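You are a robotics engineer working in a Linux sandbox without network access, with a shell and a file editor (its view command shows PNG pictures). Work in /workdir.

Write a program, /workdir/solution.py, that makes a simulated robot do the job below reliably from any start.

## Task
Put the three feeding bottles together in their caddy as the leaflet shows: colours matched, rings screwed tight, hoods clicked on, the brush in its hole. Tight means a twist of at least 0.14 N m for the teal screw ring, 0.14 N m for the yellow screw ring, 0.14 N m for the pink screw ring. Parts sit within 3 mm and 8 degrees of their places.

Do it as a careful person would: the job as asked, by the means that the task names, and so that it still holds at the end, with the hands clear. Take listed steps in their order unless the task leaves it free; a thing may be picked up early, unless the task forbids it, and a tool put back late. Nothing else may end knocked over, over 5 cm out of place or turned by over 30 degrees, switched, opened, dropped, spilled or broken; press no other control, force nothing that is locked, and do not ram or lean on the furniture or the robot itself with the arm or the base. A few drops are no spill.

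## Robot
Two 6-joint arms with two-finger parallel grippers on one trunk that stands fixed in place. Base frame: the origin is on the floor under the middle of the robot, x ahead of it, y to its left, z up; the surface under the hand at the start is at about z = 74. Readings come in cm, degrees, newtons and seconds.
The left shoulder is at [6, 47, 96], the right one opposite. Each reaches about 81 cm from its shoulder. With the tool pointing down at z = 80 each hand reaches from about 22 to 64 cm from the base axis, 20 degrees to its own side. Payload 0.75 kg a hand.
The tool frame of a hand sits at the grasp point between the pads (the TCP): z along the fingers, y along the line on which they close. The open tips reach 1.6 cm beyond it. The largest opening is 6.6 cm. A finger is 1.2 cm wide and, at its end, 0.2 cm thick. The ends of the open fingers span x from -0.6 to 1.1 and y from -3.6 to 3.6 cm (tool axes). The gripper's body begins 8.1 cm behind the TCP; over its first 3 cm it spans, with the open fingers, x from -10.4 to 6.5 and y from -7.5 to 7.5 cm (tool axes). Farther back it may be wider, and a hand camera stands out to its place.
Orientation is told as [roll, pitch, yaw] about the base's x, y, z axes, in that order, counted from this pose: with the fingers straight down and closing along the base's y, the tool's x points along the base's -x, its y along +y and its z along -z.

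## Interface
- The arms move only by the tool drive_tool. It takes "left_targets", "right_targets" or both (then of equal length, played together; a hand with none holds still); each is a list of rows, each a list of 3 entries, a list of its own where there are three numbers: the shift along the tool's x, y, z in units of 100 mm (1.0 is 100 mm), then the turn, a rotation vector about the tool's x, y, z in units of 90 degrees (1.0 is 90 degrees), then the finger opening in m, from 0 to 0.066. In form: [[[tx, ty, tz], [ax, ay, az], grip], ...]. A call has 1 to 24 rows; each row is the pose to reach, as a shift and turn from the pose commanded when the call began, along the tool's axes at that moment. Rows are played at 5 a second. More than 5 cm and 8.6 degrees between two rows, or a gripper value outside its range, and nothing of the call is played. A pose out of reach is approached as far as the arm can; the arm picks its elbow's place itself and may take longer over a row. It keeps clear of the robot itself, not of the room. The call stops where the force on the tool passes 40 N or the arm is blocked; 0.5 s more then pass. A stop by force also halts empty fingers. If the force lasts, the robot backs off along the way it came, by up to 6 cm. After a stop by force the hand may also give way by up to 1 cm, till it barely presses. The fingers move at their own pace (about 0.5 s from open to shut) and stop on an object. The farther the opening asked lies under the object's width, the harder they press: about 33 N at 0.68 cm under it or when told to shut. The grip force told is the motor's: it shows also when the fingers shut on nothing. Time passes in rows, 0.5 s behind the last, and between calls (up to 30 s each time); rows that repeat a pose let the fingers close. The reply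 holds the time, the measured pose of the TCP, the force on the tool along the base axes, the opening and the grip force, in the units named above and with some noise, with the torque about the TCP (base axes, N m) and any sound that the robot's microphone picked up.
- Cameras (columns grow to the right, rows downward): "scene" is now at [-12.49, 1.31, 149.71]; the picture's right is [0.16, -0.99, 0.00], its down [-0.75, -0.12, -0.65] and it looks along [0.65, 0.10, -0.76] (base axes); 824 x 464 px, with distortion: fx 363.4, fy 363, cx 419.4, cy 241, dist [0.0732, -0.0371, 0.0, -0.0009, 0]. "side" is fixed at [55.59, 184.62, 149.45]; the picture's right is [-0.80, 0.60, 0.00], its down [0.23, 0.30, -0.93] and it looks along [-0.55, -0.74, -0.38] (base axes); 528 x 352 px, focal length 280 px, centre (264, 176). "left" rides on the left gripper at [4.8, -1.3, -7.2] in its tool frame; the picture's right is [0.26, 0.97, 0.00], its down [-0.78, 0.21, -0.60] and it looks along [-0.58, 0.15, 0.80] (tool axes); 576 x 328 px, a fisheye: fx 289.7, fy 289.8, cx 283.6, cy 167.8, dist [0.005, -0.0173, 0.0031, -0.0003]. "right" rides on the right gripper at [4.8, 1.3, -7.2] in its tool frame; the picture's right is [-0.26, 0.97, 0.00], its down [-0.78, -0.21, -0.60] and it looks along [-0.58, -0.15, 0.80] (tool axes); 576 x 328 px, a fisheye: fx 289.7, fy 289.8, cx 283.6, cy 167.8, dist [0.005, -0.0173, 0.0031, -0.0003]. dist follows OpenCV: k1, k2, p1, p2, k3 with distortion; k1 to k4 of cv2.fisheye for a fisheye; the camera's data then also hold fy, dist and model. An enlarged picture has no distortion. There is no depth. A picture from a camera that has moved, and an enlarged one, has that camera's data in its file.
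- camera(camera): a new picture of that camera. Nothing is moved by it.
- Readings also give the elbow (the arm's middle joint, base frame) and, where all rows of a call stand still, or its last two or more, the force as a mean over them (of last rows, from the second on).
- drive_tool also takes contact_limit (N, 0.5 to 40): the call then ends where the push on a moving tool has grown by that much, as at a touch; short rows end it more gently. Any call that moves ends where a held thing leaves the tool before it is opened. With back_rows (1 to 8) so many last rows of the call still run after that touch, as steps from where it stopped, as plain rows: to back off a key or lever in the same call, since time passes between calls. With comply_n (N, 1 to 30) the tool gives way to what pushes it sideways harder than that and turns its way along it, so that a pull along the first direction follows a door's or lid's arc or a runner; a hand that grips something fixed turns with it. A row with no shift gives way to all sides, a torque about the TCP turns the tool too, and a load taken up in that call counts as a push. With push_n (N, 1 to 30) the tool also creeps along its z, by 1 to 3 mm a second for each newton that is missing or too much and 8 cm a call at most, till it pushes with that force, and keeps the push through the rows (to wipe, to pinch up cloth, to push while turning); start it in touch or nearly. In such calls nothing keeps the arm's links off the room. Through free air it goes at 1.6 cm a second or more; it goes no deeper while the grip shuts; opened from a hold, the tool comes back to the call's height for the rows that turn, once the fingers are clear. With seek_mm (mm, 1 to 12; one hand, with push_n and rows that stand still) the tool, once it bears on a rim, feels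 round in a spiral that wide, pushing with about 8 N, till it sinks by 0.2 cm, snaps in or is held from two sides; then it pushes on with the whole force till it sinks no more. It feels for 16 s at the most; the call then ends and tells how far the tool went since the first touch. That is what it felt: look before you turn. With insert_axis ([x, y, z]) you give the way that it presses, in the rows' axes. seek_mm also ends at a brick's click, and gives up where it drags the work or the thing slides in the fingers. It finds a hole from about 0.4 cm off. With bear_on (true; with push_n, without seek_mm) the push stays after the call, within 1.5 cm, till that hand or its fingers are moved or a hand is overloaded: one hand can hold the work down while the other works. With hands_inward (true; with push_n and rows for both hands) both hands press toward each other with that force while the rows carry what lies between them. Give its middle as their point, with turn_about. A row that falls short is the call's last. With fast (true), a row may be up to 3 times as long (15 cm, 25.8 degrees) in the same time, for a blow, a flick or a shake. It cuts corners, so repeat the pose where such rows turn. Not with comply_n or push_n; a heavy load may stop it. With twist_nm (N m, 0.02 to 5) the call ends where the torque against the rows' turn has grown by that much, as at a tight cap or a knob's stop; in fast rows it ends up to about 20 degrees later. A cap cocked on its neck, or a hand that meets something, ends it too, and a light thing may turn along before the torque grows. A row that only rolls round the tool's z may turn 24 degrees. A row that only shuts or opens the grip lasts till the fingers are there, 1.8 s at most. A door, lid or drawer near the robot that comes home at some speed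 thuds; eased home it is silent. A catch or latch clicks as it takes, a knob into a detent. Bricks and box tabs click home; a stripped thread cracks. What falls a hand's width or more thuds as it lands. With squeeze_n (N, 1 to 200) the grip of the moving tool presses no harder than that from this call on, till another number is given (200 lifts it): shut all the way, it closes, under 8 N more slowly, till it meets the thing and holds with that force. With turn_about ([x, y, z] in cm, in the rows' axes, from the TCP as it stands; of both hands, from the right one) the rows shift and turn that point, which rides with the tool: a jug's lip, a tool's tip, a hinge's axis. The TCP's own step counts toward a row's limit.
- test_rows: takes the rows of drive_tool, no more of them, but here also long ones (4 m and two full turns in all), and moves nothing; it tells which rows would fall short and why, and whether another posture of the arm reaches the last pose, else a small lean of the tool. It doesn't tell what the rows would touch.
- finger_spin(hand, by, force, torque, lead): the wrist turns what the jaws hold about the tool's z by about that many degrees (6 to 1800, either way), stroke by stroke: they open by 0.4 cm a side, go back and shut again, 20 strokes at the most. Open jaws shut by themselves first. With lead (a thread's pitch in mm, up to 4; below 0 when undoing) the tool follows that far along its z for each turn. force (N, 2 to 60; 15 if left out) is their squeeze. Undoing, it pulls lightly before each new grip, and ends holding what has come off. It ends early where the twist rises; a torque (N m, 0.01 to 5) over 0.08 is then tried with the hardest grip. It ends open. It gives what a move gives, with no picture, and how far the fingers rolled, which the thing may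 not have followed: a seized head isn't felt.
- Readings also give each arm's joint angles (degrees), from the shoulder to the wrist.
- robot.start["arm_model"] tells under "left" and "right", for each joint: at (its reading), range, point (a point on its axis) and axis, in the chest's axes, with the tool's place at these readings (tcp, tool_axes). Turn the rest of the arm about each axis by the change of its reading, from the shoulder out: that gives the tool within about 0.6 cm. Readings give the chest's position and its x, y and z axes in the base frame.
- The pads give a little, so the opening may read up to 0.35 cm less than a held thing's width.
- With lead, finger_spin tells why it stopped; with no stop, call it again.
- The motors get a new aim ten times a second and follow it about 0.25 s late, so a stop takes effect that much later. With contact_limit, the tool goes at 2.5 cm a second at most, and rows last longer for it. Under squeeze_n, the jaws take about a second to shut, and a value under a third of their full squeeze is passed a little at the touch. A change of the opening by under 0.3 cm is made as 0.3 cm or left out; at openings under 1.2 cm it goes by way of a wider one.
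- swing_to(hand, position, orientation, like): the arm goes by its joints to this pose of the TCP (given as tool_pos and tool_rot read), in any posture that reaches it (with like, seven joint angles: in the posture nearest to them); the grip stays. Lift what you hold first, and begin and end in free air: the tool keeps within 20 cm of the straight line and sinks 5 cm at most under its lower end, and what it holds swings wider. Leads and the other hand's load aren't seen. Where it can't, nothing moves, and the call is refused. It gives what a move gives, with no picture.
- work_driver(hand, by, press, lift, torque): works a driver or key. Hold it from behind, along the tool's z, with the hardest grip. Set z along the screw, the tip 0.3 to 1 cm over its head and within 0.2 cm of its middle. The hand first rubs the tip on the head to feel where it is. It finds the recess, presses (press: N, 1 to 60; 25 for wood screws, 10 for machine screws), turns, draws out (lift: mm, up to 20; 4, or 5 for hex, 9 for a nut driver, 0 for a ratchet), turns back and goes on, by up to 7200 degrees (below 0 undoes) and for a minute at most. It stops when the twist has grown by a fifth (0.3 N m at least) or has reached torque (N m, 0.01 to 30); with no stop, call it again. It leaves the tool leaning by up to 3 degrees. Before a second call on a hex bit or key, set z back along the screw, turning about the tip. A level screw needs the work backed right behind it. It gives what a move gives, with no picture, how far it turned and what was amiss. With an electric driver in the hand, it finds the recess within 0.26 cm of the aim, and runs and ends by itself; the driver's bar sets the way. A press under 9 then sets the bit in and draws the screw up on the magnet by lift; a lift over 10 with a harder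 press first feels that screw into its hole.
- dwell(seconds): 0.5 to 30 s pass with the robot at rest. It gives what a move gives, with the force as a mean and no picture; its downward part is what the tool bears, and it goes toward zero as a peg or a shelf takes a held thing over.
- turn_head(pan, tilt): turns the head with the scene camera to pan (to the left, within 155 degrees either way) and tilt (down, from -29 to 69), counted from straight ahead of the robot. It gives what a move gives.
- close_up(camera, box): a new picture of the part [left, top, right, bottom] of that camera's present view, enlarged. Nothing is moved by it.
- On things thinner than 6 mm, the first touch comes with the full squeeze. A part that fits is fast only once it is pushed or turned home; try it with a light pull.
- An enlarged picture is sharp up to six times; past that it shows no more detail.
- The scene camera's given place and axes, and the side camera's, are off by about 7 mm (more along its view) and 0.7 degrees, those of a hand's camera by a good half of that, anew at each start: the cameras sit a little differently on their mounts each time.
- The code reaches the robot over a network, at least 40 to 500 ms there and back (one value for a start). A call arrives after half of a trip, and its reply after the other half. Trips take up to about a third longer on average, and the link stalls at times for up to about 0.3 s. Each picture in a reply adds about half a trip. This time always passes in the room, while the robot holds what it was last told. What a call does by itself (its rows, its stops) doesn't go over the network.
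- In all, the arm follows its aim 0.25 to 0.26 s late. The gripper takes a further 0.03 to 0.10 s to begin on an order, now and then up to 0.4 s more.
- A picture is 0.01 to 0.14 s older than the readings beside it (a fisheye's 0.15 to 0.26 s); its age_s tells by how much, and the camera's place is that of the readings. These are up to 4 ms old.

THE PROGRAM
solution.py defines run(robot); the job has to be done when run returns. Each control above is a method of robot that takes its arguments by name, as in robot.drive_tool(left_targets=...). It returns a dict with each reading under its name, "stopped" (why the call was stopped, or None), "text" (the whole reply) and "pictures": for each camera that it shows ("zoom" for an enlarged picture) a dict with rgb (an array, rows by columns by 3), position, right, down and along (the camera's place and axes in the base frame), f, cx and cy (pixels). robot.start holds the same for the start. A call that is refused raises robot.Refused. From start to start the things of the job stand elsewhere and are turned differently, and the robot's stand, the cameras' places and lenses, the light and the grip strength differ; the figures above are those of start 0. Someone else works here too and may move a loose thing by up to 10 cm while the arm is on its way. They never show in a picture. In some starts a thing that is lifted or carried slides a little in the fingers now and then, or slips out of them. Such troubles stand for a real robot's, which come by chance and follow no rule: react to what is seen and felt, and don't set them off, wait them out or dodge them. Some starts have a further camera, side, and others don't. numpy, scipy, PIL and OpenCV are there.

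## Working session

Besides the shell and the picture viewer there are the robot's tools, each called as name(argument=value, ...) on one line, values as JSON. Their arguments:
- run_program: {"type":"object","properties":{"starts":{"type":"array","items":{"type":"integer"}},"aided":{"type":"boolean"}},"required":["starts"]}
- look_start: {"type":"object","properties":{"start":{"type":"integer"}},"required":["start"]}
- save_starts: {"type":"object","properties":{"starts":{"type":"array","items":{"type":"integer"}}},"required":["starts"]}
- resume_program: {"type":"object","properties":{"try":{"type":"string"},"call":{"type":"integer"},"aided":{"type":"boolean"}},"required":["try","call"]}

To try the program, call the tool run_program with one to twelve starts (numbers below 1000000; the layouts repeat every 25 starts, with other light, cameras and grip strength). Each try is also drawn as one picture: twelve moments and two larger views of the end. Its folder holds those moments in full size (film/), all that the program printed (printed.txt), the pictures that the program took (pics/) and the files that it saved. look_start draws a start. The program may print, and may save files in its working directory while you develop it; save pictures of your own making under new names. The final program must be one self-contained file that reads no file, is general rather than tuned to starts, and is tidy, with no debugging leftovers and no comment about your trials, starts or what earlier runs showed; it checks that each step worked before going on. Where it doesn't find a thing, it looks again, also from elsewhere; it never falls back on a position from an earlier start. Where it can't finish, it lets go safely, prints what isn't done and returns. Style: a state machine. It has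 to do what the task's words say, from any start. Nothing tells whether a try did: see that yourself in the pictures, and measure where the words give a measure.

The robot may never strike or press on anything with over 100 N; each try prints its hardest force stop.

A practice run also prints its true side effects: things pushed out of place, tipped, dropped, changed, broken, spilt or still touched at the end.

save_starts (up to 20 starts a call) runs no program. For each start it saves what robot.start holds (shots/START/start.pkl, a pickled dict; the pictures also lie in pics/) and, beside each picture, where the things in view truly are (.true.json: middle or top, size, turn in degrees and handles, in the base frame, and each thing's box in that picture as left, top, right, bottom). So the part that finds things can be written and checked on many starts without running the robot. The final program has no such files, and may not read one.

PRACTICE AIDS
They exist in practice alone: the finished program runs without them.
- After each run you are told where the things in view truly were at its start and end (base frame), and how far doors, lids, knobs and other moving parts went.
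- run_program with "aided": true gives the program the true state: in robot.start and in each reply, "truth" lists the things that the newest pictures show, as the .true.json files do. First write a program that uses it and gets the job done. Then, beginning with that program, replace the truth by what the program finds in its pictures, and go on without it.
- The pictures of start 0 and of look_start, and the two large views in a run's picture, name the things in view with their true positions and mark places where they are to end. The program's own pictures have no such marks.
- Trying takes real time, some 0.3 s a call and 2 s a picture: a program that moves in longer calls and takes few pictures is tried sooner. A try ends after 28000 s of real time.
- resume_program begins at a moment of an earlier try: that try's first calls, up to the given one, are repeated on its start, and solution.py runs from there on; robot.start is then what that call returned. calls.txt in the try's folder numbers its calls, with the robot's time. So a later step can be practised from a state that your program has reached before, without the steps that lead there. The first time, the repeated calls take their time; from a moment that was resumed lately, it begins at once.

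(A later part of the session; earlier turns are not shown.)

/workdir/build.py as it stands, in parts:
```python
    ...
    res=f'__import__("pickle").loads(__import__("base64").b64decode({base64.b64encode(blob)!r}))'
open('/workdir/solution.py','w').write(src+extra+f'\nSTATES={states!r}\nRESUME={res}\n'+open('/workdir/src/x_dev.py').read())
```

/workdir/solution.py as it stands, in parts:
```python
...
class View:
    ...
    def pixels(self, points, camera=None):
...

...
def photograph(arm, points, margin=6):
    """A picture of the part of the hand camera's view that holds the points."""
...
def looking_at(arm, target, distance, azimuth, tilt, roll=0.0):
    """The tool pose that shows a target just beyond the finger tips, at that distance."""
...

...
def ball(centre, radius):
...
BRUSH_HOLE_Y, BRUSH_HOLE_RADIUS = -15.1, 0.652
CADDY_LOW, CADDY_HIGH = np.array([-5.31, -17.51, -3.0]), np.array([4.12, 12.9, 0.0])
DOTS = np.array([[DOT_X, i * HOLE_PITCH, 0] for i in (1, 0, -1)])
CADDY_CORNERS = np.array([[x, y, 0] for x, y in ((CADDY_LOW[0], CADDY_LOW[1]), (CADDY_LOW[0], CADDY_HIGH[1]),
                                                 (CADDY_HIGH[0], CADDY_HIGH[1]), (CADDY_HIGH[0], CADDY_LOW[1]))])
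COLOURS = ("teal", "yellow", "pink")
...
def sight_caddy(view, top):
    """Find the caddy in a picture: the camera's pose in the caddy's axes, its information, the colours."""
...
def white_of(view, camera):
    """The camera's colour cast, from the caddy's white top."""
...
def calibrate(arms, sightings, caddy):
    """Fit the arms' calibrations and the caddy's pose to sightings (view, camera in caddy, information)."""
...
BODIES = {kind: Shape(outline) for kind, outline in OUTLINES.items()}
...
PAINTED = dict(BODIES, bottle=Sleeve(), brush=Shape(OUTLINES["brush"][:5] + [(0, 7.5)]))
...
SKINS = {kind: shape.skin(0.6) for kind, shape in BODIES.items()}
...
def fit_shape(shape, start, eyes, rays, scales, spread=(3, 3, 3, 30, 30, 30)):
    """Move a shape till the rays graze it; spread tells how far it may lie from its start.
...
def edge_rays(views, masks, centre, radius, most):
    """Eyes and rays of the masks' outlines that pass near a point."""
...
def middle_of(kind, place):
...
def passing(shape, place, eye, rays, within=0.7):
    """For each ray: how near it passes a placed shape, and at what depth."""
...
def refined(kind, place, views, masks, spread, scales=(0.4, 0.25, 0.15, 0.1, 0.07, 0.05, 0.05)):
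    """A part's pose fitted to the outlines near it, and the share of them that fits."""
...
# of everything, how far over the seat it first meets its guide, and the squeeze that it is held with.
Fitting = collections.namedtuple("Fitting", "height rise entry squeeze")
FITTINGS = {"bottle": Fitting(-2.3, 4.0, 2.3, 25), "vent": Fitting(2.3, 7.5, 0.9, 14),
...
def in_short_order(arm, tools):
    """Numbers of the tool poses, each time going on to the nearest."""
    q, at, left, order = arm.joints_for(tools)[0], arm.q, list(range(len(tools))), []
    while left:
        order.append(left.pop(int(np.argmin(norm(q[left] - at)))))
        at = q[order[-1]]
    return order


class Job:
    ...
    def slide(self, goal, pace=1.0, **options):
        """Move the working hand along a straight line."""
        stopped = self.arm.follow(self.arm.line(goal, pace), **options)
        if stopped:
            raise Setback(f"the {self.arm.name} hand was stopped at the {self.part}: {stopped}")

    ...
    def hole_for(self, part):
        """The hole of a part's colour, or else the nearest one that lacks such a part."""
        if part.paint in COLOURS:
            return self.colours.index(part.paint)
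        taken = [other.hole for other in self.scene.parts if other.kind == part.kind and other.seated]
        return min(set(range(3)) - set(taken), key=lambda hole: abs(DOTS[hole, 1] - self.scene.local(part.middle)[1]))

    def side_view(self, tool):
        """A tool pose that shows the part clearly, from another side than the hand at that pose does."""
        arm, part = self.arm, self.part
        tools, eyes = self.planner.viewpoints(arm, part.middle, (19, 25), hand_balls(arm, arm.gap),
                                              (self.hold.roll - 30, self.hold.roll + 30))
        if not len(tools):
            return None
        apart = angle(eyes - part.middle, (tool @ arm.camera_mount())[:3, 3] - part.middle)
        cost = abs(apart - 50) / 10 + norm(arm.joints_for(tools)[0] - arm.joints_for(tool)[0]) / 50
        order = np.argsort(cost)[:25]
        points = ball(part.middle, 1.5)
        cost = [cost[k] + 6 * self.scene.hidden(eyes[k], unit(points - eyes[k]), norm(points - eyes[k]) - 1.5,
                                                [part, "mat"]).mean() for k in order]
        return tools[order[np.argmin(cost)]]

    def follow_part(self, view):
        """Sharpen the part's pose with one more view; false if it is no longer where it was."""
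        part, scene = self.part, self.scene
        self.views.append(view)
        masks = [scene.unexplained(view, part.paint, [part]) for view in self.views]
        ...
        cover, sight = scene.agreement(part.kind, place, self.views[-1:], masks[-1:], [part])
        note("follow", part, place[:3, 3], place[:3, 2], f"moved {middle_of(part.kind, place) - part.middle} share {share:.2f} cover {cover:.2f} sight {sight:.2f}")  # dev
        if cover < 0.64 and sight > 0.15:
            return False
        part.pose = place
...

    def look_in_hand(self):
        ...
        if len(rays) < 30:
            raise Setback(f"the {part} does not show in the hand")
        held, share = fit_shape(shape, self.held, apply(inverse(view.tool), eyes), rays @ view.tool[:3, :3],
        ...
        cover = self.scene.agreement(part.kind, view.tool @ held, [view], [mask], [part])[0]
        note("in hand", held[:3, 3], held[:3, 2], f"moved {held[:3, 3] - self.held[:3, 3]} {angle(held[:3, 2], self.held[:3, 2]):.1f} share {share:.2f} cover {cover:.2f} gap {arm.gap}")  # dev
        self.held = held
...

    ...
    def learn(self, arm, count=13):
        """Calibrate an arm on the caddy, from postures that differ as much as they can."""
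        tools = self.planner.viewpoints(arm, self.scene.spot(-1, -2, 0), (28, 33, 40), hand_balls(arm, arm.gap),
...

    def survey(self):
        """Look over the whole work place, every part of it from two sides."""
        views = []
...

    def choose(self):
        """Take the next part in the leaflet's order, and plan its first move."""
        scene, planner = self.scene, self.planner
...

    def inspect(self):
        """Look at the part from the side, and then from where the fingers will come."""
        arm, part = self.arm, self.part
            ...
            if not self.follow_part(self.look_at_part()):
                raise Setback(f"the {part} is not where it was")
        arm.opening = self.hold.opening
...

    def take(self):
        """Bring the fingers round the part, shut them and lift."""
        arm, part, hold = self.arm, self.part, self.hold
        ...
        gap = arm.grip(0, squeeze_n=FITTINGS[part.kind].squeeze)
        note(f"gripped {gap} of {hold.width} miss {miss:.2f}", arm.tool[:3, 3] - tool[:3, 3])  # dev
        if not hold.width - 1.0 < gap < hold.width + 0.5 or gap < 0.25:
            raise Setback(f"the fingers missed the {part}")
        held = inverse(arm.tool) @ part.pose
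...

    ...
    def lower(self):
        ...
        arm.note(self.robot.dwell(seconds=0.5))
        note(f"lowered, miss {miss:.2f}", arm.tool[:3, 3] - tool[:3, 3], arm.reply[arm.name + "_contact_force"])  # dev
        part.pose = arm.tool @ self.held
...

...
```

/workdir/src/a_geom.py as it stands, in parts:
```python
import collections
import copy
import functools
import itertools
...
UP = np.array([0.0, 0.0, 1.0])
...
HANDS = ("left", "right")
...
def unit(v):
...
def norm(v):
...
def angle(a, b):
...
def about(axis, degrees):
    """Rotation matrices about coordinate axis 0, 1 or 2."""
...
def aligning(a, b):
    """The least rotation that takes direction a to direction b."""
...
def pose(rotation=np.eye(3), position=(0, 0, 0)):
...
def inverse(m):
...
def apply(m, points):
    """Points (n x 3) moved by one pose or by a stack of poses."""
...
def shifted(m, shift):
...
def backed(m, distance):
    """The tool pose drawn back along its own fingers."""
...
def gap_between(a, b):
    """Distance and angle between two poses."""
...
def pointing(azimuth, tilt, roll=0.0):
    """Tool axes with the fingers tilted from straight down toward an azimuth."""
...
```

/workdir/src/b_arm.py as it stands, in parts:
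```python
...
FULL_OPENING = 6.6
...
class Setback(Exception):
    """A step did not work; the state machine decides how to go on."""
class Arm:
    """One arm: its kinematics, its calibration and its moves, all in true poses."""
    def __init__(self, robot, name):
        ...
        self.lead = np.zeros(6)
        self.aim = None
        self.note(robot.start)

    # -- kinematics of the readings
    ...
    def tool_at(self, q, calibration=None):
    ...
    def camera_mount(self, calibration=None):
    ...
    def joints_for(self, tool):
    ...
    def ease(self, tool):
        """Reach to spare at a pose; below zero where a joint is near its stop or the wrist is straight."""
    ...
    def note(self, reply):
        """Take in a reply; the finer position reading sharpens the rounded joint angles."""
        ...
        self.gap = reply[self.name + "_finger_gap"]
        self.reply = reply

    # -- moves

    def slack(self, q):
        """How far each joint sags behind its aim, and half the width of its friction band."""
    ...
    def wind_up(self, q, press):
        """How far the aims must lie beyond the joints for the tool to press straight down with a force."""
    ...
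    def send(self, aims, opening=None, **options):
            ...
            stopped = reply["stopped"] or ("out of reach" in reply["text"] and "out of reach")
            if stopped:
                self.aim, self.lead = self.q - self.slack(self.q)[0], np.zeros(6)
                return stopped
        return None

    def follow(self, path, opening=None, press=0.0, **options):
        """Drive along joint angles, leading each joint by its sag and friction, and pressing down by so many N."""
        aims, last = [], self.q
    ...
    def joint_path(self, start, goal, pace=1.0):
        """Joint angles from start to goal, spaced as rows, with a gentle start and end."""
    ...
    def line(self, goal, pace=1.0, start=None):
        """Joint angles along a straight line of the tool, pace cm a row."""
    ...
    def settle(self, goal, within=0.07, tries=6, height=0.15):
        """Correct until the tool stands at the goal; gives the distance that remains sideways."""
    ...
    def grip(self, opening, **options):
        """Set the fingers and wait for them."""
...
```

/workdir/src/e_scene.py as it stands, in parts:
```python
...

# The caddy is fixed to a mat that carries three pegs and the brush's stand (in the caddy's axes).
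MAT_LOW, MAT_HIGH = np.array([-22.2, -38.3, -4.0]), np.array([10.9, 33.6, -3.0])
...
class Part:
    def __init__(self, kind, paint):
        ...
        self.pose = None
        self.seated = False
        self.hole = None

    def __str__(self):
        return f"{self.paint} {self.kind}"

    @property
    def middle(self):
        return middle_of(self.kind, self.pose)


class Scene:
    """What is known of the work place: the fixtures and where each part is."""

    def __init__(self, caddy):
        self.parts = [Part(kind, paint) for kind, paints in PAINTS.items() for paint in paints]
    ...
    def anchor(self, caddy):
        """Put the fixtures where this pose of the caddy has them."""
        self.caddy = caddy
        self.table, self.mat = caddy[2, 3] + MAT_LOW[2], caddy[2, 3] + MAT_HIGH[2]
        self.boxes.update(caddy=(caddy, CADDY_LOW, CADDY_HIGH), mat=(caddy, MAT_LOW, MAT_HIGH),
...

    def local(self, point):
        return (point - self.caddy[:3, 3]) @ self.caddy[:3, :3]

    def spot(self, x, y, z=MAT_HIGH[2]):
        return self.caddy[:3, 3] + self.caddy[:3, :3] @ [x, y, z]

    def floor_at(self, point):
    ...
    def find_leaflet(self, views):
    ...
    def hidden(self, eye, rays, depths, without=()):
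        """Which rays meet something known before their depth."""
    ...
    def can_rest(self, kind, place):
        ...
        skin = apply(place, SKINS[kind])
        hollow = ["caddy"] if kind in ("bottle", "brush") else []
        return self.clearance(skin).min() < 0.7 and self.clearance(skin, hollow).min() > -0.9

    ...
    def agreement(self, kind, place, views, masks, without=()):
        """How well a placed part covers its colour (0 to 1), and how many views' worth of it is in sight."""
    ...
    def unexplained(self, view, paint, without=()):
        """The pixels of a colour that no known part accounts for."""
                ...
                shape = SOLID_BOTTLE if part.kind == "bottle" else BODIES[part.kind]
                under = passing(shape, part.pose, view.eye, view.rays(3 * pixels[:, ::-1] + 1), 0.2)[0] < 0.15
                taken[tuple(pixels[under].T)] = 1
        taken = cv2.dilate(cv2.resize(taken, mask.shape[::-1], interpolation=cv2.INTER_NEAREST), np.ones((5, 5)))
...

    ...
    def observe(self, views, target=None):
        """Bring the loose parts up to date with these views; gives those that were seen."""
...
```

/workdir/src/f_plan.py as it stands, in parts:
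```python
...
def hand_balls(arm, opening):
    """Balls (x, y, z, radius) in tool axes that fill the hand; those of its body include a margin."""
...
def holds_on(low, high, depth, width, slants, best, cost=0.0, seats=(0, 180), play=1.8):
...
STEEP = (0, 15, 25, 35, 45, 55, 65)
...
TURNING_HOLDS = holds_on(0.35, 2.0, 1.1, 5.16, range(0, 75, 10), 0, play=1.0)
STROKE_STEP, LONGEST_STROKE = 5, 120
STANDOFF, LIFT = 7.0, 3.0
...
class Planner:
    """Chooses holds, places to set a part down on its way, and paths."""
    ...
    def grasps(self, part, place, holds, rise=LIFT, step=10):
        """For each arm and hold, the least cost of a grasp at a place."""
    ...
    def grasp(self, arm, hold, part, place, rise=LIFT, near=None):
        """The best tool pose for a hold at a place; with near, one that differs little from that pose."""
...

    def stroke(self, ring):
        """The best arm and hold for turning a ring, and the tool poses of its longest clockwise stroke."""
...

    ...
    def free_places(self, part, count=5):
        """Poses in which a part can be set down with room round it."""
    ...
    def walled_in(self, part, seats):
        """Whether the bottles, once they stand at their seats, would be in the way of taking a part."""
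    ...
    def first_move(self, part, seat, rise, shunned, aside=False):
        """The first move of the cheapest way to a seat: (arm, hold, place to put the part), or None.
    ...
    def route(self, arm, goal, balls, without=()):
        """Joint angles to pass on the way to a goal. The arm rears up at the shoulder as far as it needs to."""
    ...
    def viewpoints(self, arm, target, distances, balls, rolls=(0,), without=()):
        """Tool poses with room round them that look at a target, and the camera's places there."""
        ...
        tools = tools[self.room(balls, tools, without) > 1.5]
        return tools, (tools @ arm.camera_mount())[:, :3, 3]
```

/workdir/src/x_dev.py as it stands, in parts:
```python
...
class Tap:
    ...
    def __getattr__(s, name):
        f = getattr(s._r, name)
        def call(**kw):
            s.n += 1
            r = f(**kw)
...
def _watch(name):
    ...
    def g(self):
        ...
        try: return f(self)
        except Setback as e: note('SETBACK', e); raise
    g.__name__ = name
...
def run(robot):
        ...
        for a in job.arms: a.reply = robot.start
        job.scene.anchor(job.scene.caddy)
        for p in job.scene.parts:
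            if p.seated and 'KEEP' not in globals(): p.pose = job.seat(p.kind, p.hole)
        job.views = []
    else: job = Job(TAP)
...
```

```bash
cd /workdir && cp -r src tmp/src_backup1 && python3 - <<'EOF'
import re
def sub(f,a,b,n=1):
    s=open(f).read(); assert s.count(a)>=1,(f,a); open(f,'w').write(s.replace(a,b) if n==0 else s.replace(a,b,n))
f='src/b_arm.py'
sub(f,'''            if stopped:
                self.aim, self.lead = self.q - self.slack(self.q)[0], np.zeros(6)
                return stopped
        return None
''','''            if stopped:
                self.aim, self.lead = self.q, np.zeros(6)
                with contextlib.suppress(self.robot.Refused):
                    self.swing(self.tool)
                return stopped
        return None
''')
sub(f,'''        self.reply = reply

''','''        self.reply = reply
        self.heard += str(reply.get("heard", ""))

''')
sub(f,'''        self.aim = None
''','''        self.aim = None
        self.heard = ""
''')
sub('src/a_geom.py','import collections\n','import collections\nimport contextlib\n')
f='src/e_scene.py'
sub(f,"# The caddy is fixed to a mat that carries three pegs and the brush's stand (in the caddy's axes).","# The caddy stands on a mat that carries three pegs and the brush's stand (in the caddy's first axes).")
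sub(f,'''        self.seated = False
        self.hole = None

''','''        self.seated = False
        self.hole = None
        self.fast = False
        self.turned = 0.0

''')
sub(f,'''        return middle_of(self.kind, self.pose)

''','''        return middle_of(self.kind, self.pose)

    @property
    def done(self):
        return self.seated and (self.fast or self.kind not in ("ring", "hood"))

''')
sub(f,'''        self.caddy = caddy
        self.table''','''        self.caddy = self.frame = caddy
        self.table''')
sub(f,'''    def local(self, point):
        return (point - self.caddy[:3, 3]) @ self.caddy[:3, :3]

    def spot(self, x, y, z=MAT_HIGH[2]):
        return self.caddy[:3, 3] + self.caddy[:3, :3] @ [x, y, z]
''','''    def move_caddy(self, caddy):
        """The caddy has slid to this pose, with all that sits in it."""
        for part in self.parts:
            if part.seated:
                part.pose = caddy @ inverse(self.caddy) @ part.pose
        self.caddy = caddy
        self.boxes["caddy"] = (caddy, CADDY_LOW, CADDY_HIGH)

    def local(self, point):
        return (point - self.frame[:3, 3]) @ self.frame[:3, :3]

    def spot(self, x, y, z=MAT_HIGH[2]):
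        return self.frame[:3, 3] + self.frame[:3, :3] @ [x, y, z]
''')
sub(f,'''        hollow = ["caddy"] if kind in ("bottle", "brush") else []
''','''        hollow = ["caddy"] * (kind in ("bottle", "brush")) + [part for part in self.parts if part.seated]
''')
sub(f,'''                under = passing(shape, part.pose, view.eye, view.rays(3 * pixels[:, ::-1] + 1), 0.2)[0] < 0.15
''','''                rays = view.rays(3 * pixels[:, ::-1] + 1)
                under = passing(shape, part.pose, view.eye, rays, 0.2)[0] < 0.15
                for upper in without if part.seated else ():
                    under &= passing(BODIES[upper.kind], upper.pose, view.eye, rays)[0] > 0.5
''')
f='src/f_plan.py'
sub(f,'''STROKE_STEP, LONGEST''','''PUSHING_HOLDS = holds_on(4.25, 5.0, 0, 0, STEEP, 0, play=0)
STROKE_STEP, LONGEST''')
sub(f,'''    def stroke(self, ring):''','''    def best_hold(self, part, holds):
        """The arm and the hold that serve best at a part where it is."""
        costs = self.grasps(part, part.pose, holds)
        i, j = np.unravel_index(costs.argmin(), costs.shape)
        return self.arms[i], holds[j]

    def resting_place(self, arm, hold, part):
        """A free place on which a held part can be put down as it is held."""
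        places = self.free_places(part, 8)
        costs = [self.grasps(part, place, [hold])[self.arms.index(arm), 0] for place in places]
        return places[np.argmin(costs)] if np.isfinite(min(costs, default=np.inf)) else None

    def stroke(self, ring):''')
sub(f,'''        return tools, (tools @ arm.camera_mount())[:, :3, 3]
''','''        return tools, (tools @ arm.camera_mount())[:, :3, 3]

    def overview(self, arm, target, distance, swing, slope=0.6):
        """A tool pose that looks down on a target from the arm's side of it, swung round it by an angle."""
        for farther in (0, -6, 6, 14, 24):
            tools, eyes = self.viewpoints(arm, target, [distance + farther], hand_balls(arm, arm.gap))
            if len(tools):
                outward = about(2, swing) @ unit((target - arm.shoulder) * [1, 1, 0])
                return tools[np.argmin(angle(target - eyes, slope * outward - UP))]
        raise Setback(f"the {arm.name} hand finds no place to look from")
''')
EOF
cat > src/g_job.py <<'EOF'


# ---------------------------------------------------------------- the job

WORK_TOP = 74.0
CADDY_TOP = WORK_TOP - MAT_LOW[2]
# For each kind of part: the height of its seat over the caddy's top, how far over the seat it is clear
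# of everything, how far over the seat it first meets its guide, and the squeeze that it is held with.
Fitting = collections.namedtuple("Fitting", "height rise entry squeeze")
FITTINGS = {"bottle": Fitting(-2.3, 4.0, 2.3, 25), "vent": Fitting(2.3, 7.5, 0.9, 14),
            "teat": Fitting(8.8, 2.5, 1.1, 2.5), "ring": Fitting(7.95, 6.0, 1.2, 20),
            "hood": Fitting(9.45, 5.0, 0.8, 200), "brush": Fitting(-2.3, 4.0, 2.3, 200)}
# Offsets (along the camera's view, across it) at which a part that does not go in is tried again.
PECKS = [(0, 0), (0.22, 0), (-0.22, 0), (0, 0.22), (0, -0.22), (0.42, 0.1), (-0.42, -0.1), (0.25, -0.35),
         (-0.25, 0.35), (0.25, 0.35), (-0.25, -0.35)]
THREAD_PITCH, THREAD_TURNS = 0.3, 2
TIGHT, TWIST_MARGIN = 0.14, 0.04  # N m
MOST_SETBACKS, MOST_SURVEYS = 30, 10


def in_short_order(arm, tools):
    """Numbers of the tool poses, each time going on to the nearest."""
    q, at, left, order = arm.joints_for(tools)[0], arm.q, list(range(len(tools))), []
    while left:
        order.append(left.pop(int(np.argmin(norm(q[left] - at)))))
        at = q[order[-1]]
    return order


def levelled(caddy):
    """A measured pose of the caddy, stood level on the mat."""
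    return pose(about(2, math.degrees(math.atan2(caddy[1, 0], caddy[0, 0]))), [*caddy[:2, 3], CADDY_TOP])


class Job:
    """The state machine. Each state is a method that gives the next state; a setback leads to recover."""

    def __init__(self, robot):
        self.robot = robot
        self.arms = [Arm(robot, name) for name in HANDS]
        self.scene = Scene(pose(position=[53, 0, CADDY_TOP]))
        self.planner = Planner(self.scene, self.arms)
        self.sightings = []
        self.colours = None
        self.stage = "bottle"
        self.surveys = self.setbacks = 0
        self.shunned = collections.defaultdict(list)
        self.part = self.arm = self.hold = self.place = self.hole = None
        self.held = None
        self.setting_aside = False
        self.views = []

    # -- moving

    def travel(self, arm, goal):
        for other in self.arms:
            if other is not arm:
                self.park(other)
        self.go(arm, goal)

    def go(self, arm, goal):
        path, at = [], arm.q
        balls, without = hand_balls(arm, arm.gap), []
        if arm is self.arm and self.held is not None:
            load = apply(self.held, SKINS[self.part.kind][::3])
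            balls, without = np.vstack([balls, np.c_[load, np.full(len(load), 0.3)]]), [self.part]
        for corner in self.planner.route(arm, goal, balls, without):
            path += list(arm.joint_path(at, corner))
            at = corner
        self.drive(arm, path)

    def drive(self, arm, path, **options):
        stopped = arm.follow(path, **options)
        if stopped:
            raise Setback(f"the {arm.name} arm was stopped: {stopped}")

    def park(self, arm):
        rest = pose(pointing(0, 0), [28, 47 * arm.side, 112])
        if arm.aim is None:
            arm.swing(rest)
        elif gap_between(arm.tool, rest)[0] > 5:
            self.go(arm, rest)

    def slide(self, goal, pace=1.0):
        """Move the working hand along a straight line."""
        self.drive(self.arm, self.arm.line(goal, pace))

    def let_go(self):
        """Open the working hand and draw it back along its fingers, or else upward."""
        arm, self.held, self.setting_aside = self.arm, None, False
        arm.grip(max(self.hold.opening, min(arm.gap + 1, FULL_OPENING)))
        goals = [backed(arm.tool, STANDOFF), shifted(backed(arm.tool, 3), 4 * UP), shifted(arm.tool, 4 * UP)]
        for goal in goals:
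            if arm.ease(goal) > -0.3:
                return self.slide(goal)

    def peck(self, tool, entry):
        """Lower the held part on to its guide and, if it enters, home; false where it is held up."""
        arm = self.arm
        self.slide(shifted(tool, (entry + 0.5) * UP), 0.7)
        miss = arm.settle(shifted(tool, (entry + 0.4) * UP))
        for height in ([entry - 0.8] if entry > 1 else []) + [-0.3]:
            self.drive(arm, [*arm.line(shifted(tool, height * UP), 0.3)])
            lag = arm.tool[2, 3] - tool[2, 3] - max(height, 0)
            note(f"peck {height:.1f} miss {miss:.2f} lag {lag:.2f}", arm.tool[:3, 3] - tool[:3, 3], arm.reply[arm.name + "_contact_force"])  # dev
            if lag > 0.35 and entry:
                return False
        return True

    def push(self, most):
        """Press straight down, harder and harder, till something snaps home."""
        arm, q = self.arm, self.arm.q
        arm.heard = ""
        for force in np.arange(6, most + 1, 4):
            self.drive(arm, [q] * 2, press=force)
            note("push", force, arm.tool[:3, 3] - arm.tool_at(q)[:3, 3], arm.reply[arm.name + "_contact_force"], arm.heard)  # dev
            if "snap" in arm.heard:
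                break
        self.drive(arm, [q] * 7, press=np.linspace(force, 0, 7))
        return "snap" in arm.heard

    def stroke(self, tools, force):
        """Grip the ring, turn it while pressing its bottle into the caddy, and let go; gives the twist."""
        arm, path = self.arm, self.arm.joints_for(tools)[0]
        arm.settle(tools[0], 0.1, 3)
        if abs(arm.grip(0, squeeze_n=200) - self.hold.width) > 0.5:
            raise Setback(f"the fingers missed the {self.part}")
        self.drive(arm, [path[0]] * 4 + [*path[1:]] + [path[-1]] * 3,
                   press=np.minimum(np.arange(1, len(path) + 7) / 4, 1) * force)
        twist = arm.reply[arm.name + "_torque"][2]
        note("stroke", force, "turned", self.part.turned, "T", twist, "F", arm.reply[arm.name + "_contact_force"], "defl", arm.aim + arm.slack(arm.q)[0] - arm.q - arm.wind_up(arm.q, force), "off", arm.tool[:3, 3] - tools[-1][:3, 3], arm.heard)  # dev
        self.drive(arm, [path[-1]] * 4, press=np.linspace(0.75 * force, 1, 4))
        arm.grip(self.hold.opening)
        return twist

    # -- looking

    def look(self, arm, points, margin=6):
        arm.note(self.robot.dwell(seconds=0.5))
        return photograph(arm, points, margin)

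    def sight(self, arm, margin=12):
        """Look at the caddy and calibrate on it; false if it was not found."""
        view = self.look(arm, apply(self.scene.caddy, CADDY_CORNERS), margin)
        found = sight_caddy(view, CADDY_TOP)
        if found is None:
            return False
        camera, info, self.colours = found
        if not any(other.arm is arm for other, _, _ in self.sightings):
            arm.white = white_of(view, camera)
        caddy = self.scene.caddy if self.sightings else view.camera @ inverse(camera)
        self.sightings.append((view, camera, info))
        self.scene.anchor(calibrate(self.arms, self.sightings, levelled(caddy))[0])
        return True

    def learn(self, arm, count=13):
        """Calibrate an arm on the caddy, from postures that differ as much as they can."""
        tools = self.planner.viewpoints(arm, self.scene.spot(-1, -2, 0), (28, 33, 40), hand_balls(arm, arm.gap),
                                        (-135, -90, -45, 0, 45, 90, 135, 180))[0]
        tools = tools[angle(tools[:, :3, 2], -UP) < 55]
        q = arm.joints_for(tools)[0] / [15, 12, 25, 35, 25, 90]
        chosen = [int(np.argmin(norm(q - q.mean(0))))]
        while len(chosen) < count:
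            chosen.append(int(np.argmax(norm(q[:, None] - q[chosen]).min(1))))
        for k in in_short_order(arm, tools[chosen]):
            self.travel(arm, tools[chosen[k]])
            self.sight(arm)

    def side_view(self, tool):
        """A tool pose that shows the part clearly, from another side than the hand at that pose does."""
        arm, part = self.arm, self.part
        tools, eyes = self.planner.viewpoints(arm, part.middle, (19, 25), hand_balls(arm, arm.gap),
                                              (self.hold.roll - 30, self.hold.roll + 30))
        if not len(tools):
            return None
        apart = angle(eyes - part.middle, (tool @ arm.camera_mount())[:3, 3] - part.middle)
        cost = abs(apart - 50) / 10 + norm(arm.joints_for(tools)[0] - arm.joints_for(tool)[0]) / 50
        order = np.argsort(cost)[:25]
        points = ball(part.middle, 1.5)
        cost = [cost[k] + 6 * self.scene.hidden(eyes[k], unit(points - eyes[k]), norm(points - eyes[k]) - 1.5,
                                                [part, "mat"]).mean() for k in order]
        return tools[order[np.argmin(cost)]]

    def follow_part(self):
        """Sharpen the part's pose with one more view."""
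        part, scene = self.part, self.scene
        self.views.append(self.look(self.arm, ball(part.middle, PAINTED[part.kind].radius + 2.5)))
        masks = [scene.unexplained(view, part.paint, [part]) for view in self.views]
        place, share = refined(part.kind, part.pose, self.views, masks, (1, 1, 0.3, 6, 6, 6))
        cover, sight = scene.agreement(part.kind, place, self.views[-1:], masks[-1:], [part])
        note("follow", part, place[:3, 3], place[:3, 2], f"moved {middle_of(part.kind, place) - part.middle} share {share:.2f} cover {cover:.2f} sight {sight:.2f}")  # dev
        if cover < 0.64 and sight > 0.15:
            raise Setback(f"the {part} is not where it was")
        part.pose = place

    def look_in_hand(self):
        """Measure how the part sits between the fingers; gives how far it has moved in them."""
        arm, part, shape = self.arm, self.part, PAINTED[self.part.kind]
        part.pose = arm.tool @ self.held
        view = self.look(arm, ball(part.middle, shape.radius + 1))
        mask = self.scene.unexplained(view, part.paint, [part])
        eyes, rays = edge_rays([view], [mask], part.middle, shape.radius + 1.2, 400)
        if len(rays) < 30 or arm.gap < 0.25:
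            raise Setback(f"the {part} does not show in the hand")
        held, share = fit_shape(shape, self.held, apply(inverse(view.tool), eyes), rays @ view.tool[:3, :3],
                                (0.5, 0.3, 0.2, 0.12, 0.08, 0.05, 0.04, 0.04), (0.4, 0.15, 0.4, 2, 6, 2))
        cover = self.scene.agreement(part.kind, view.tool @ held, [view], [mask], [part])[0]
        note("in hand", held[:3, 3], held[:3, 2], f"moved {held[:3, 3] - self.held[:3, 3]} {angle(held[:3, 2], self.held[:3, 2]):.1f} share {share:.2f} cover {cover:.2f} gap {arm.gap}")  # dev
        moved = norm(apply(held, SKINS[part.kind]) - apply(self.held, SKINS[part.kind])).max()
        self.held = held
        self.hold = copy.copy(self.hold)
        self.hold.tool = inverse(held)
        return moved

    def in_place(self, part, views):
        """Whether the views show a part sitting straight at its pose; None where they do not show it."""
        masks = [self.scene.unexplained(view, part.paint, [part]) for view in views]
        place, share = refined(part.kind, part.pose, views, masks, (0.3, 0.3, 0.3, 4, 4, 4))
        cover, sight = self.scene.agreement(part.kind, place, views, masks, [part])
        off = middle_of(part.kind, place) - part.middle
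        across = max(norm(np.cross(off, unit(part.middle - view.eye))) for view in views)
        note("in place?", part, off, f"across {across:.2f} tilt {angle(place[:3, 2], UP):.1f} share {share:.2f} cover {cover:.2f} sight {sight:.2f}")  # dev
        return None if sight < 0.2 else cover > 0.6 and across < 0.33 and angle(place[:3, 2], UP) < 7

    # -- seats

    def seat(self, kind, hole):
        along = BRUSH_HOLE_Y if kind == "brush" else DOTS[hole, 1]
        return self.scene.caddy @ pose(position=[0, along, FITTINGS[kind].height])

    def hole_for(self, part):
        """The hole of a part's colour, or else the nearest one that lacks such a part."""
        if part.paint in COLOURS:
            return self.colours.index(part.paint)
        taken = [other.hole for other in self.scene.parts if other.kind == part.kind and other.seated]
        return min(set(range(3)) - set(taken), key=lambda hole: abs(DOTS[hole, 1] - self.scene.local(part.middle)[1]))

    def uppermost(self, hole):
        return [part for part in self.scene.parts if part.seated and part.hole == hole and part.kind != "brush"][-1:]

    # -- states

    def begin(self):
        for arm in self.arms:
            self.park(arm)
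        return self.find_caddy

    def find_caddy(self):
        """Find the caddy with each hand's camera, and calibrate that arm on it."""
        for arm in self.arms:
            for distance, azimuth, tilt in itertools.product((42, 36, 48), (40, 25, 55), (25, 15)):
                tool = looking_at(arm, self.scene.caddy[:3, 3], distance, -azimuth * arm.side, tilt, 30 * arm.side)
                if arm.ease(tool) > 0:
                    self.travel(arm, tool)
                    if self.sight(arm, 60):
                        break
            else:
                return self.finish
            self.learn(arm)
        return self.survey

    def survey(self):
        """Look over the whole work place, every part of it from two sides."""
        if self.surveys == MOST_SURVEYS:
            return self.finish
        self.surveys += 1
        views = []
        for arm in self.arms[::-1]:
            targets = [self.scene.spot(x, y * arm.side - 2) for x in (-13, 11) for y in (9, 9, 32, 32)]
            tools = np.array([self.planner.overview(arm, target, 44, (-1) ** k * (28 + 17 * self.surveys))
                              for k, target in enumerate(targets)])
            for k in in_short_order(arm, tools):
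                self.travel(arm, tools[k])
                views.append(self.look(arm, ball(targets[k], 21)))
        self.scene.boxes.pop("unseen", None)
        self.scene.find_leaflet(views)
        self.scene.observe(views)
        lost = any(part.pose is None for part in self.scene.parts)
        note("lost", [str(part) for part in self.scene.parts if part.pose is None])  # dev
        return self.survey if lost and self.surveys == 1 else self.choose

    def choose(self):
        """Take the next part in the leaflet's order, and plan its first move."""
        scene, planner = self.scene, self.planner
        todo = [part for part in scene.parts if not part.done]
        stage = todo[0].kind if todo else None
        if stage != self.stage:
            self.stage = stage
            return self.review
        if not todo:
            return self.finish
        due = [part for part in todo if part.kind == stage and part.pose is not None]
        for part in due:
            if part.seated:
                self.part = part
                return self.screw if stage == "ring" else self.press
        if stage == "bottle":
            seats = [self.seat("bottle", hole) for hole in range(3)]
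            behind = [part for part in todo if part.pose is not None and scene.local(part.middle)[0] > 0]
            walled = [part for part in behind if planner.walled_in(part, seats)]
            due = [part for part in walled if part not in due] + sorted(due, key=lambda part: part not in walled)
        for part in due:
            hole = self.hole_for(part)
            seat = self.seat(part.kind, hole)
            move = planner.first_move(part, seat, FITTINGS[part.kind].rise, self.shunned[part], part.kind != stage)
            if move:
                self.part, (self.arm, self.hold, self.place) = part, move
                self.hole = hole if self.place is seat else None
                note("move", part, self.arm.name, self.hold.slant, self.hold.roll, self.hold.width, "hole", self.hole, self.place[:3, 3])  # dev
                return self.inspect
        return self.survey

    def inspect(self):
        """Look at the part from the side, and then from where the fingers will come."""
        arm, part = self.arm, self.part
        self.views = []
        tool = self.planner.grasp(arm, self.hold, part, part.pose)
        aside = self.side_view(backed(tool, STANDOFF))
        if aside is not None:
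            self.travel(arm, aside)
            self.follow_part()
        arm.opening = self.hold.opening
        tool = self.planner.grasp(arm, self.hold, part, part.pose, near=tool)
        self.travel(arm, backed(tool, STANDOFF))
        self.follow_part()
        return self.take

    def take(self):
        """Bring the fingers round the part, shut them and lift."""
        arm, part, hold = self.arm, self.part, self.hold
        self.slide(backed(self.planner.grasp(arm, hold, part, part.pose, near=arm.tool), 3.2))
        self.follow_part()
        self.shunned[part].append((arm, hold))
        tool = self.planner.grasp(arm, hold, part, part.pose, near=arm.tool)
        arm.settle(backed(tool, 3.0), 0.12, 2)
        self.slide(tool, 0.6)
        miss = arm.settle(tool, 0.1, 3)
        gap = arm.grip(0, squeeze_n=FITTINGS[part.kind].squeeze)
        note(f"gripped {gap} of {hold.width} miss {miss:.2f}", arm.tool[:3, 3] - tool[:3, 3])  # dev
        if not max(hold.width - 1.0, 0.25) < gap < hold.width + 0.5:
            raise Setback(f"the fingers missed the {part}")
        held = inverse(arm.tool) @ part.pose
        self.held = pose(aligning(held[:3, 2], held[:3, 2] * [1, 0, 1]) @ held[:3, :3], held[:3, 3] * [1, 0, 1])
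        self.slide(shifted(arm.tool, LIFT * UP))
        self.look_in_hand()
        self.shunned[part].pop()
        return self.carry

    def carry(self):
        """Bring the part over its place, and again if it has slid in the fingers meanwhile."""
        rise = LIFT if self.hole is None else FITTINGS[self.part.kind].rise
        for near in (None, True, True):
            tool = self.planner.grasp(self.arm, self.hold, self.part, self.place, rise, near and self.arm.tool)
            self.travel(self.arm, shifted(tool, rise * UP))
            if self.look_in_hand() < 0.4:
                break
        return self.lower

    def lower(self):
        """Set the part down on its place; where it does not enter, lift it and try a little aside."""
        arm, part = self.arm, self.part
        entry = 0 if self.hole is None else FITTINGS[part.kind].entry
        tool = self.planner.grasp(arm, self.hold, part, self.place, 0, near=arm.tool)
        over = shifted(tool, (arm.tool[2, 3] - tool[2, 3]) * UP)
        self.slide(over)
        arm.settle(over, 0.15, 2, 0.5)
        ahead = unit((self.place[:3, 3] - (tool @ arm.camera_mount())[:3, 3]) * [1, 1, 0])
        for along, across in PECKS:
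            if self.peck(shifted(tool, along * ahead + across * np.cross(UP, ahead)), entry):
                part.fast = part.kind == "hood" and self.hole is not None and self.push(26)
                return self.release
            self.slide(shifted(arm.tool, 1.3 * UP), 0.7)
        raise Setback(f"the {part} does not go into its place")

    def release(self):
        """Let go, and check that the part sits where it should."""
        part = self.part
        part.pose = self.place if self.hole is not None else self.arm.tool @ self.held
        self.let_go()
        self.views = []
        if self.hole is None:
            self.follow_part()
            return self.choose
        for aside in (False, True):
            if aside:
                tool = self.side_view(self.arm.tool)
                if tool is None:
                    break
                self.travel(self.arm, tool)
            self.views.append(self.look(self.arm, ball(part.middle, PAINTED[part.kind].radius + 2.5)))
            if self.in_place(part, self.views) or part.fast:
                part.seated, part.hole = True, self.hole
                return self.choose
        raise Setback(f"the {part} does not sit in its place")

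    def screw(self):
        """Turn the ring, stroke by stroke, till its twist has risen well above what it took to run it down."""
        ring = self.part
        seat = self.seat("ring", ring.hole)
        ring.pose = shifted(seat, -0.3 * UP)
        arm, self.hold, tools = self.planner.stroke(ring)
        self.arm, arm.opening = arm, self.hold.opening
        note("screw", arm.name, self.hold.slant, self.hold.roll, len(tools))  # dev

        def sunk(poses):
            return shifted(poses, (0.3 - THREAD_PITCH * min(ring.turned / 360, THREAD_TURNS)) * UP)

        self.travel(arm, backed(sunk(tools[0]), STANDOFF))
        self.slide(sunk(tools[0]))
        running, tight = [], 0
        while tight < 2 and ring.turned < 360 * (THREAD_TURNS + 2):
            force = 10 if ring.turned == 0 else 21 if ring.turned < 360 * (THREAD_TURNS + 1) else 25
            twist = self.stroke(sunk(tools), force)
            ring.turned += STROKE_STEP * (len(tools) - 1)
            if ring.turned < 360 * THREAD_TURNS - 90:
                running.append(twist)
            elif running and twist - np.median(running) > TIGHT + TWIST_MARGIN:
                tight += 1
            if tight < 2:
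                self.drive(arm, arm.joints_for(sunk(tools[::-1]))[0])
        ring.pose = sunk(ring.pose)
        self.let_go()
        ring.fast = True
        note("screwed", tight, self.in_place(ring, [self.look(arm, ball(ring.middle, 5))]))  # dev
        return self.choose

    def press(self):
        """Click a hood on that has not clicked under the grip: push on its top with the shut fingers."""
        hood = self.part
        self.arm, self.hold = self.planner.best_hold(hood, PUSHING_HOLDS)
        tool = self.planner.grasp(self.arm, self.hold, hood, hood.pose)
        self.arm.grip(0, squeeze_n=200)
        self.travel(self.arm, shifted(tool, LIFT * UP))
        self.slide(shifted(tool, 0.5 * UP))
        self.arm.settle(shifted(tool, 0.4 * UP), 0.15, 3)
        self.slide(shifted(tool, -0.2 * UP), 0.3)
        snapped = self.push(34)
        self.slide(shifted(tool, LIFT * UP))
        note("pressed", snapped)  # dev
        hood.fast = True
        return self.choose

    def review(self):
        """Look at the caddy from both sides: where it stands, and whether all that was put in still sits."""
        scene, views, caddies = self.scene, [], []
        for arm in sorted(self.arms, key=lambda arm: arm is not self.arm):
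            self.travel(arm, self.planner.overview(arm, scene.spot(-1, -2, 5), 33, 0, 1.0))
            views.append(self.look(arm, apply(scene.caddy, np.vstack([CADDY_CORNERS, DOTS + [4, 0, 15]])), 12))
            found = sight_caddy(views[-1], CADDY_TOP)
            if found:
                caddies.append(levelled(views[-1].camera @ inverse(found[0])))
        note("caddy", [(inverse(scene.caddy) @ caddy)[[0, 1, 1], [3, 3, 0]] * [1, 1, 57] for caddy in caddies])  # dev
        if caddies:
            caddy = levelled(np.mean(caddies, 0))
            if norm(apply(caddy, CADDY_CORNERS) - apply(scene.caddy, CADDY_CORNERS)).max() > 0.5 / len(caddies):
                scene.move_caddy(caddy)
        for part in [part for hole in range(3) for part in self.uppermost(hole)] + scene.parts[-1:]:
            if part.seated and self.in_place(part, views) is False and not part.fast:
                part.seated, self.part = False, part
                return self.search
        return self.choose

    def recover(self):
        """After a setback: put aside what is still held, else draw the hand back and look round."""
        if self.setbacks > MOST_SETBACKS or self.colours is None:
            return self.finish
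        if self.part is None:
            return self.survey
        self.arm.note(self.robot.dwell(seconds=1.5))
        if self.held is not None:
            self.part.pose = self.arm.tool @ self.held
            if self.arm.gap > 0.3 and not self.setting_aside:
                return self.set_aside
        self.let_go()
        return self.search

    def set_aside(self):
        """Put the held part down in the open, to take it afresh."""
        self.setting_aside = True
        if self.hole is not None and norm((self.part.pose - self.place)[:2, 3]) < 3:
            self.slide(shifted(self.arm.tool, max(self.place[2, 3] + FITTINGS[self.part.kind].rise - self.part.pose[2, 3], 0) * UP))
        with contextlib.suppress(Setback):
            self.look_in_hand()
        self.place, self.hole = self.planner.resting_place(self.arm, self.hold, self.part), None
        if self.place is None:
            raise Setback(f"there is no place to put the {self.part} down")
        return self.carry

    def search(self):
        """Look round the place where the part was last known, from two sides."""
        scene, part = self.scene, self.part
        if part.seated or part.pose is None:
            return self.review
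        spot = np.r_[part.middle[:2], scene.mat + 2]
        arm = min(self.arms, key=lambda arm: norm(spot - arm.shoulder) - 10 * (arm is self.arm))
        scene.boxes["unseen"] = (pose(position=spot), np.array([-13, -13, -3]), np.array([13, 13, 10]))
        views = []
        for swing in (-40, 40):
            self.travel(arm, self.planner.overview(arm, spot, 38, swing))
            views.append(self.look(arm, ball(spot, 18)))
        del scene.boxes["unseen"]
        seen = scene.observe(views, part)
        note("search", part, part in seen, part.pose is not None and part.middle, "lost", [str(part) for part in self.scene.parts if part.pose is None])  # dev
        if part not in seen:
            part.pose = None
        self.stage = None if norm(scene.local(spot)[:1]) < 12 else self.stage
        return self.choose if part in seen else self.survey

    def finish(self):
        """Clear the hands and tell what is not done."""
        for arm in self.arms:
            with contextlib.suppress(Setback, self.robot.Refused):
                self.park(arm)
        left = [str(part) for part in self.scene.parts if not part.done]
        print("Not done: " + ", ".join(left) if left else "The three bottles and the brush are in the caddy.")

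    def run(self):
        state = self.begin
        while state:
            try:
                state = state()
            except (Setback, self.robot.Refused) as setback:
                print(f"Setback: {setback}")
                self.setbacks += 1
                state = self.recover


def run(robot):
    Job(robot).run()
EOF
python3 - <<'EOF'
s=open('/workdir/src/x_dev.py').read()
s=s.replace("        f = getattr(s._r, name)\n","        f = getattr(s._r, name)\n        if name == 'Refused': return f\n")
s=s.replace("        except Setback as e: note('SETBACK', e); raise","        except (Setback, TAP.Refused) as e: note('SETBACK', e); raise")
s=s.replace("            if p.seated and 'KEEP' not in globals(): p.pose = job.seat(p.kind, p.hole)\n","            pass\n").replace("        job.scene.anchor(job.scene.caddy)\n","")
open('/workdir/src/x_dev.py','w').write(s)
EOF
python3 build.py && python3 -c "
import ast;ast.parse(open('solution.py').read())"
```

```text
(no output)
```

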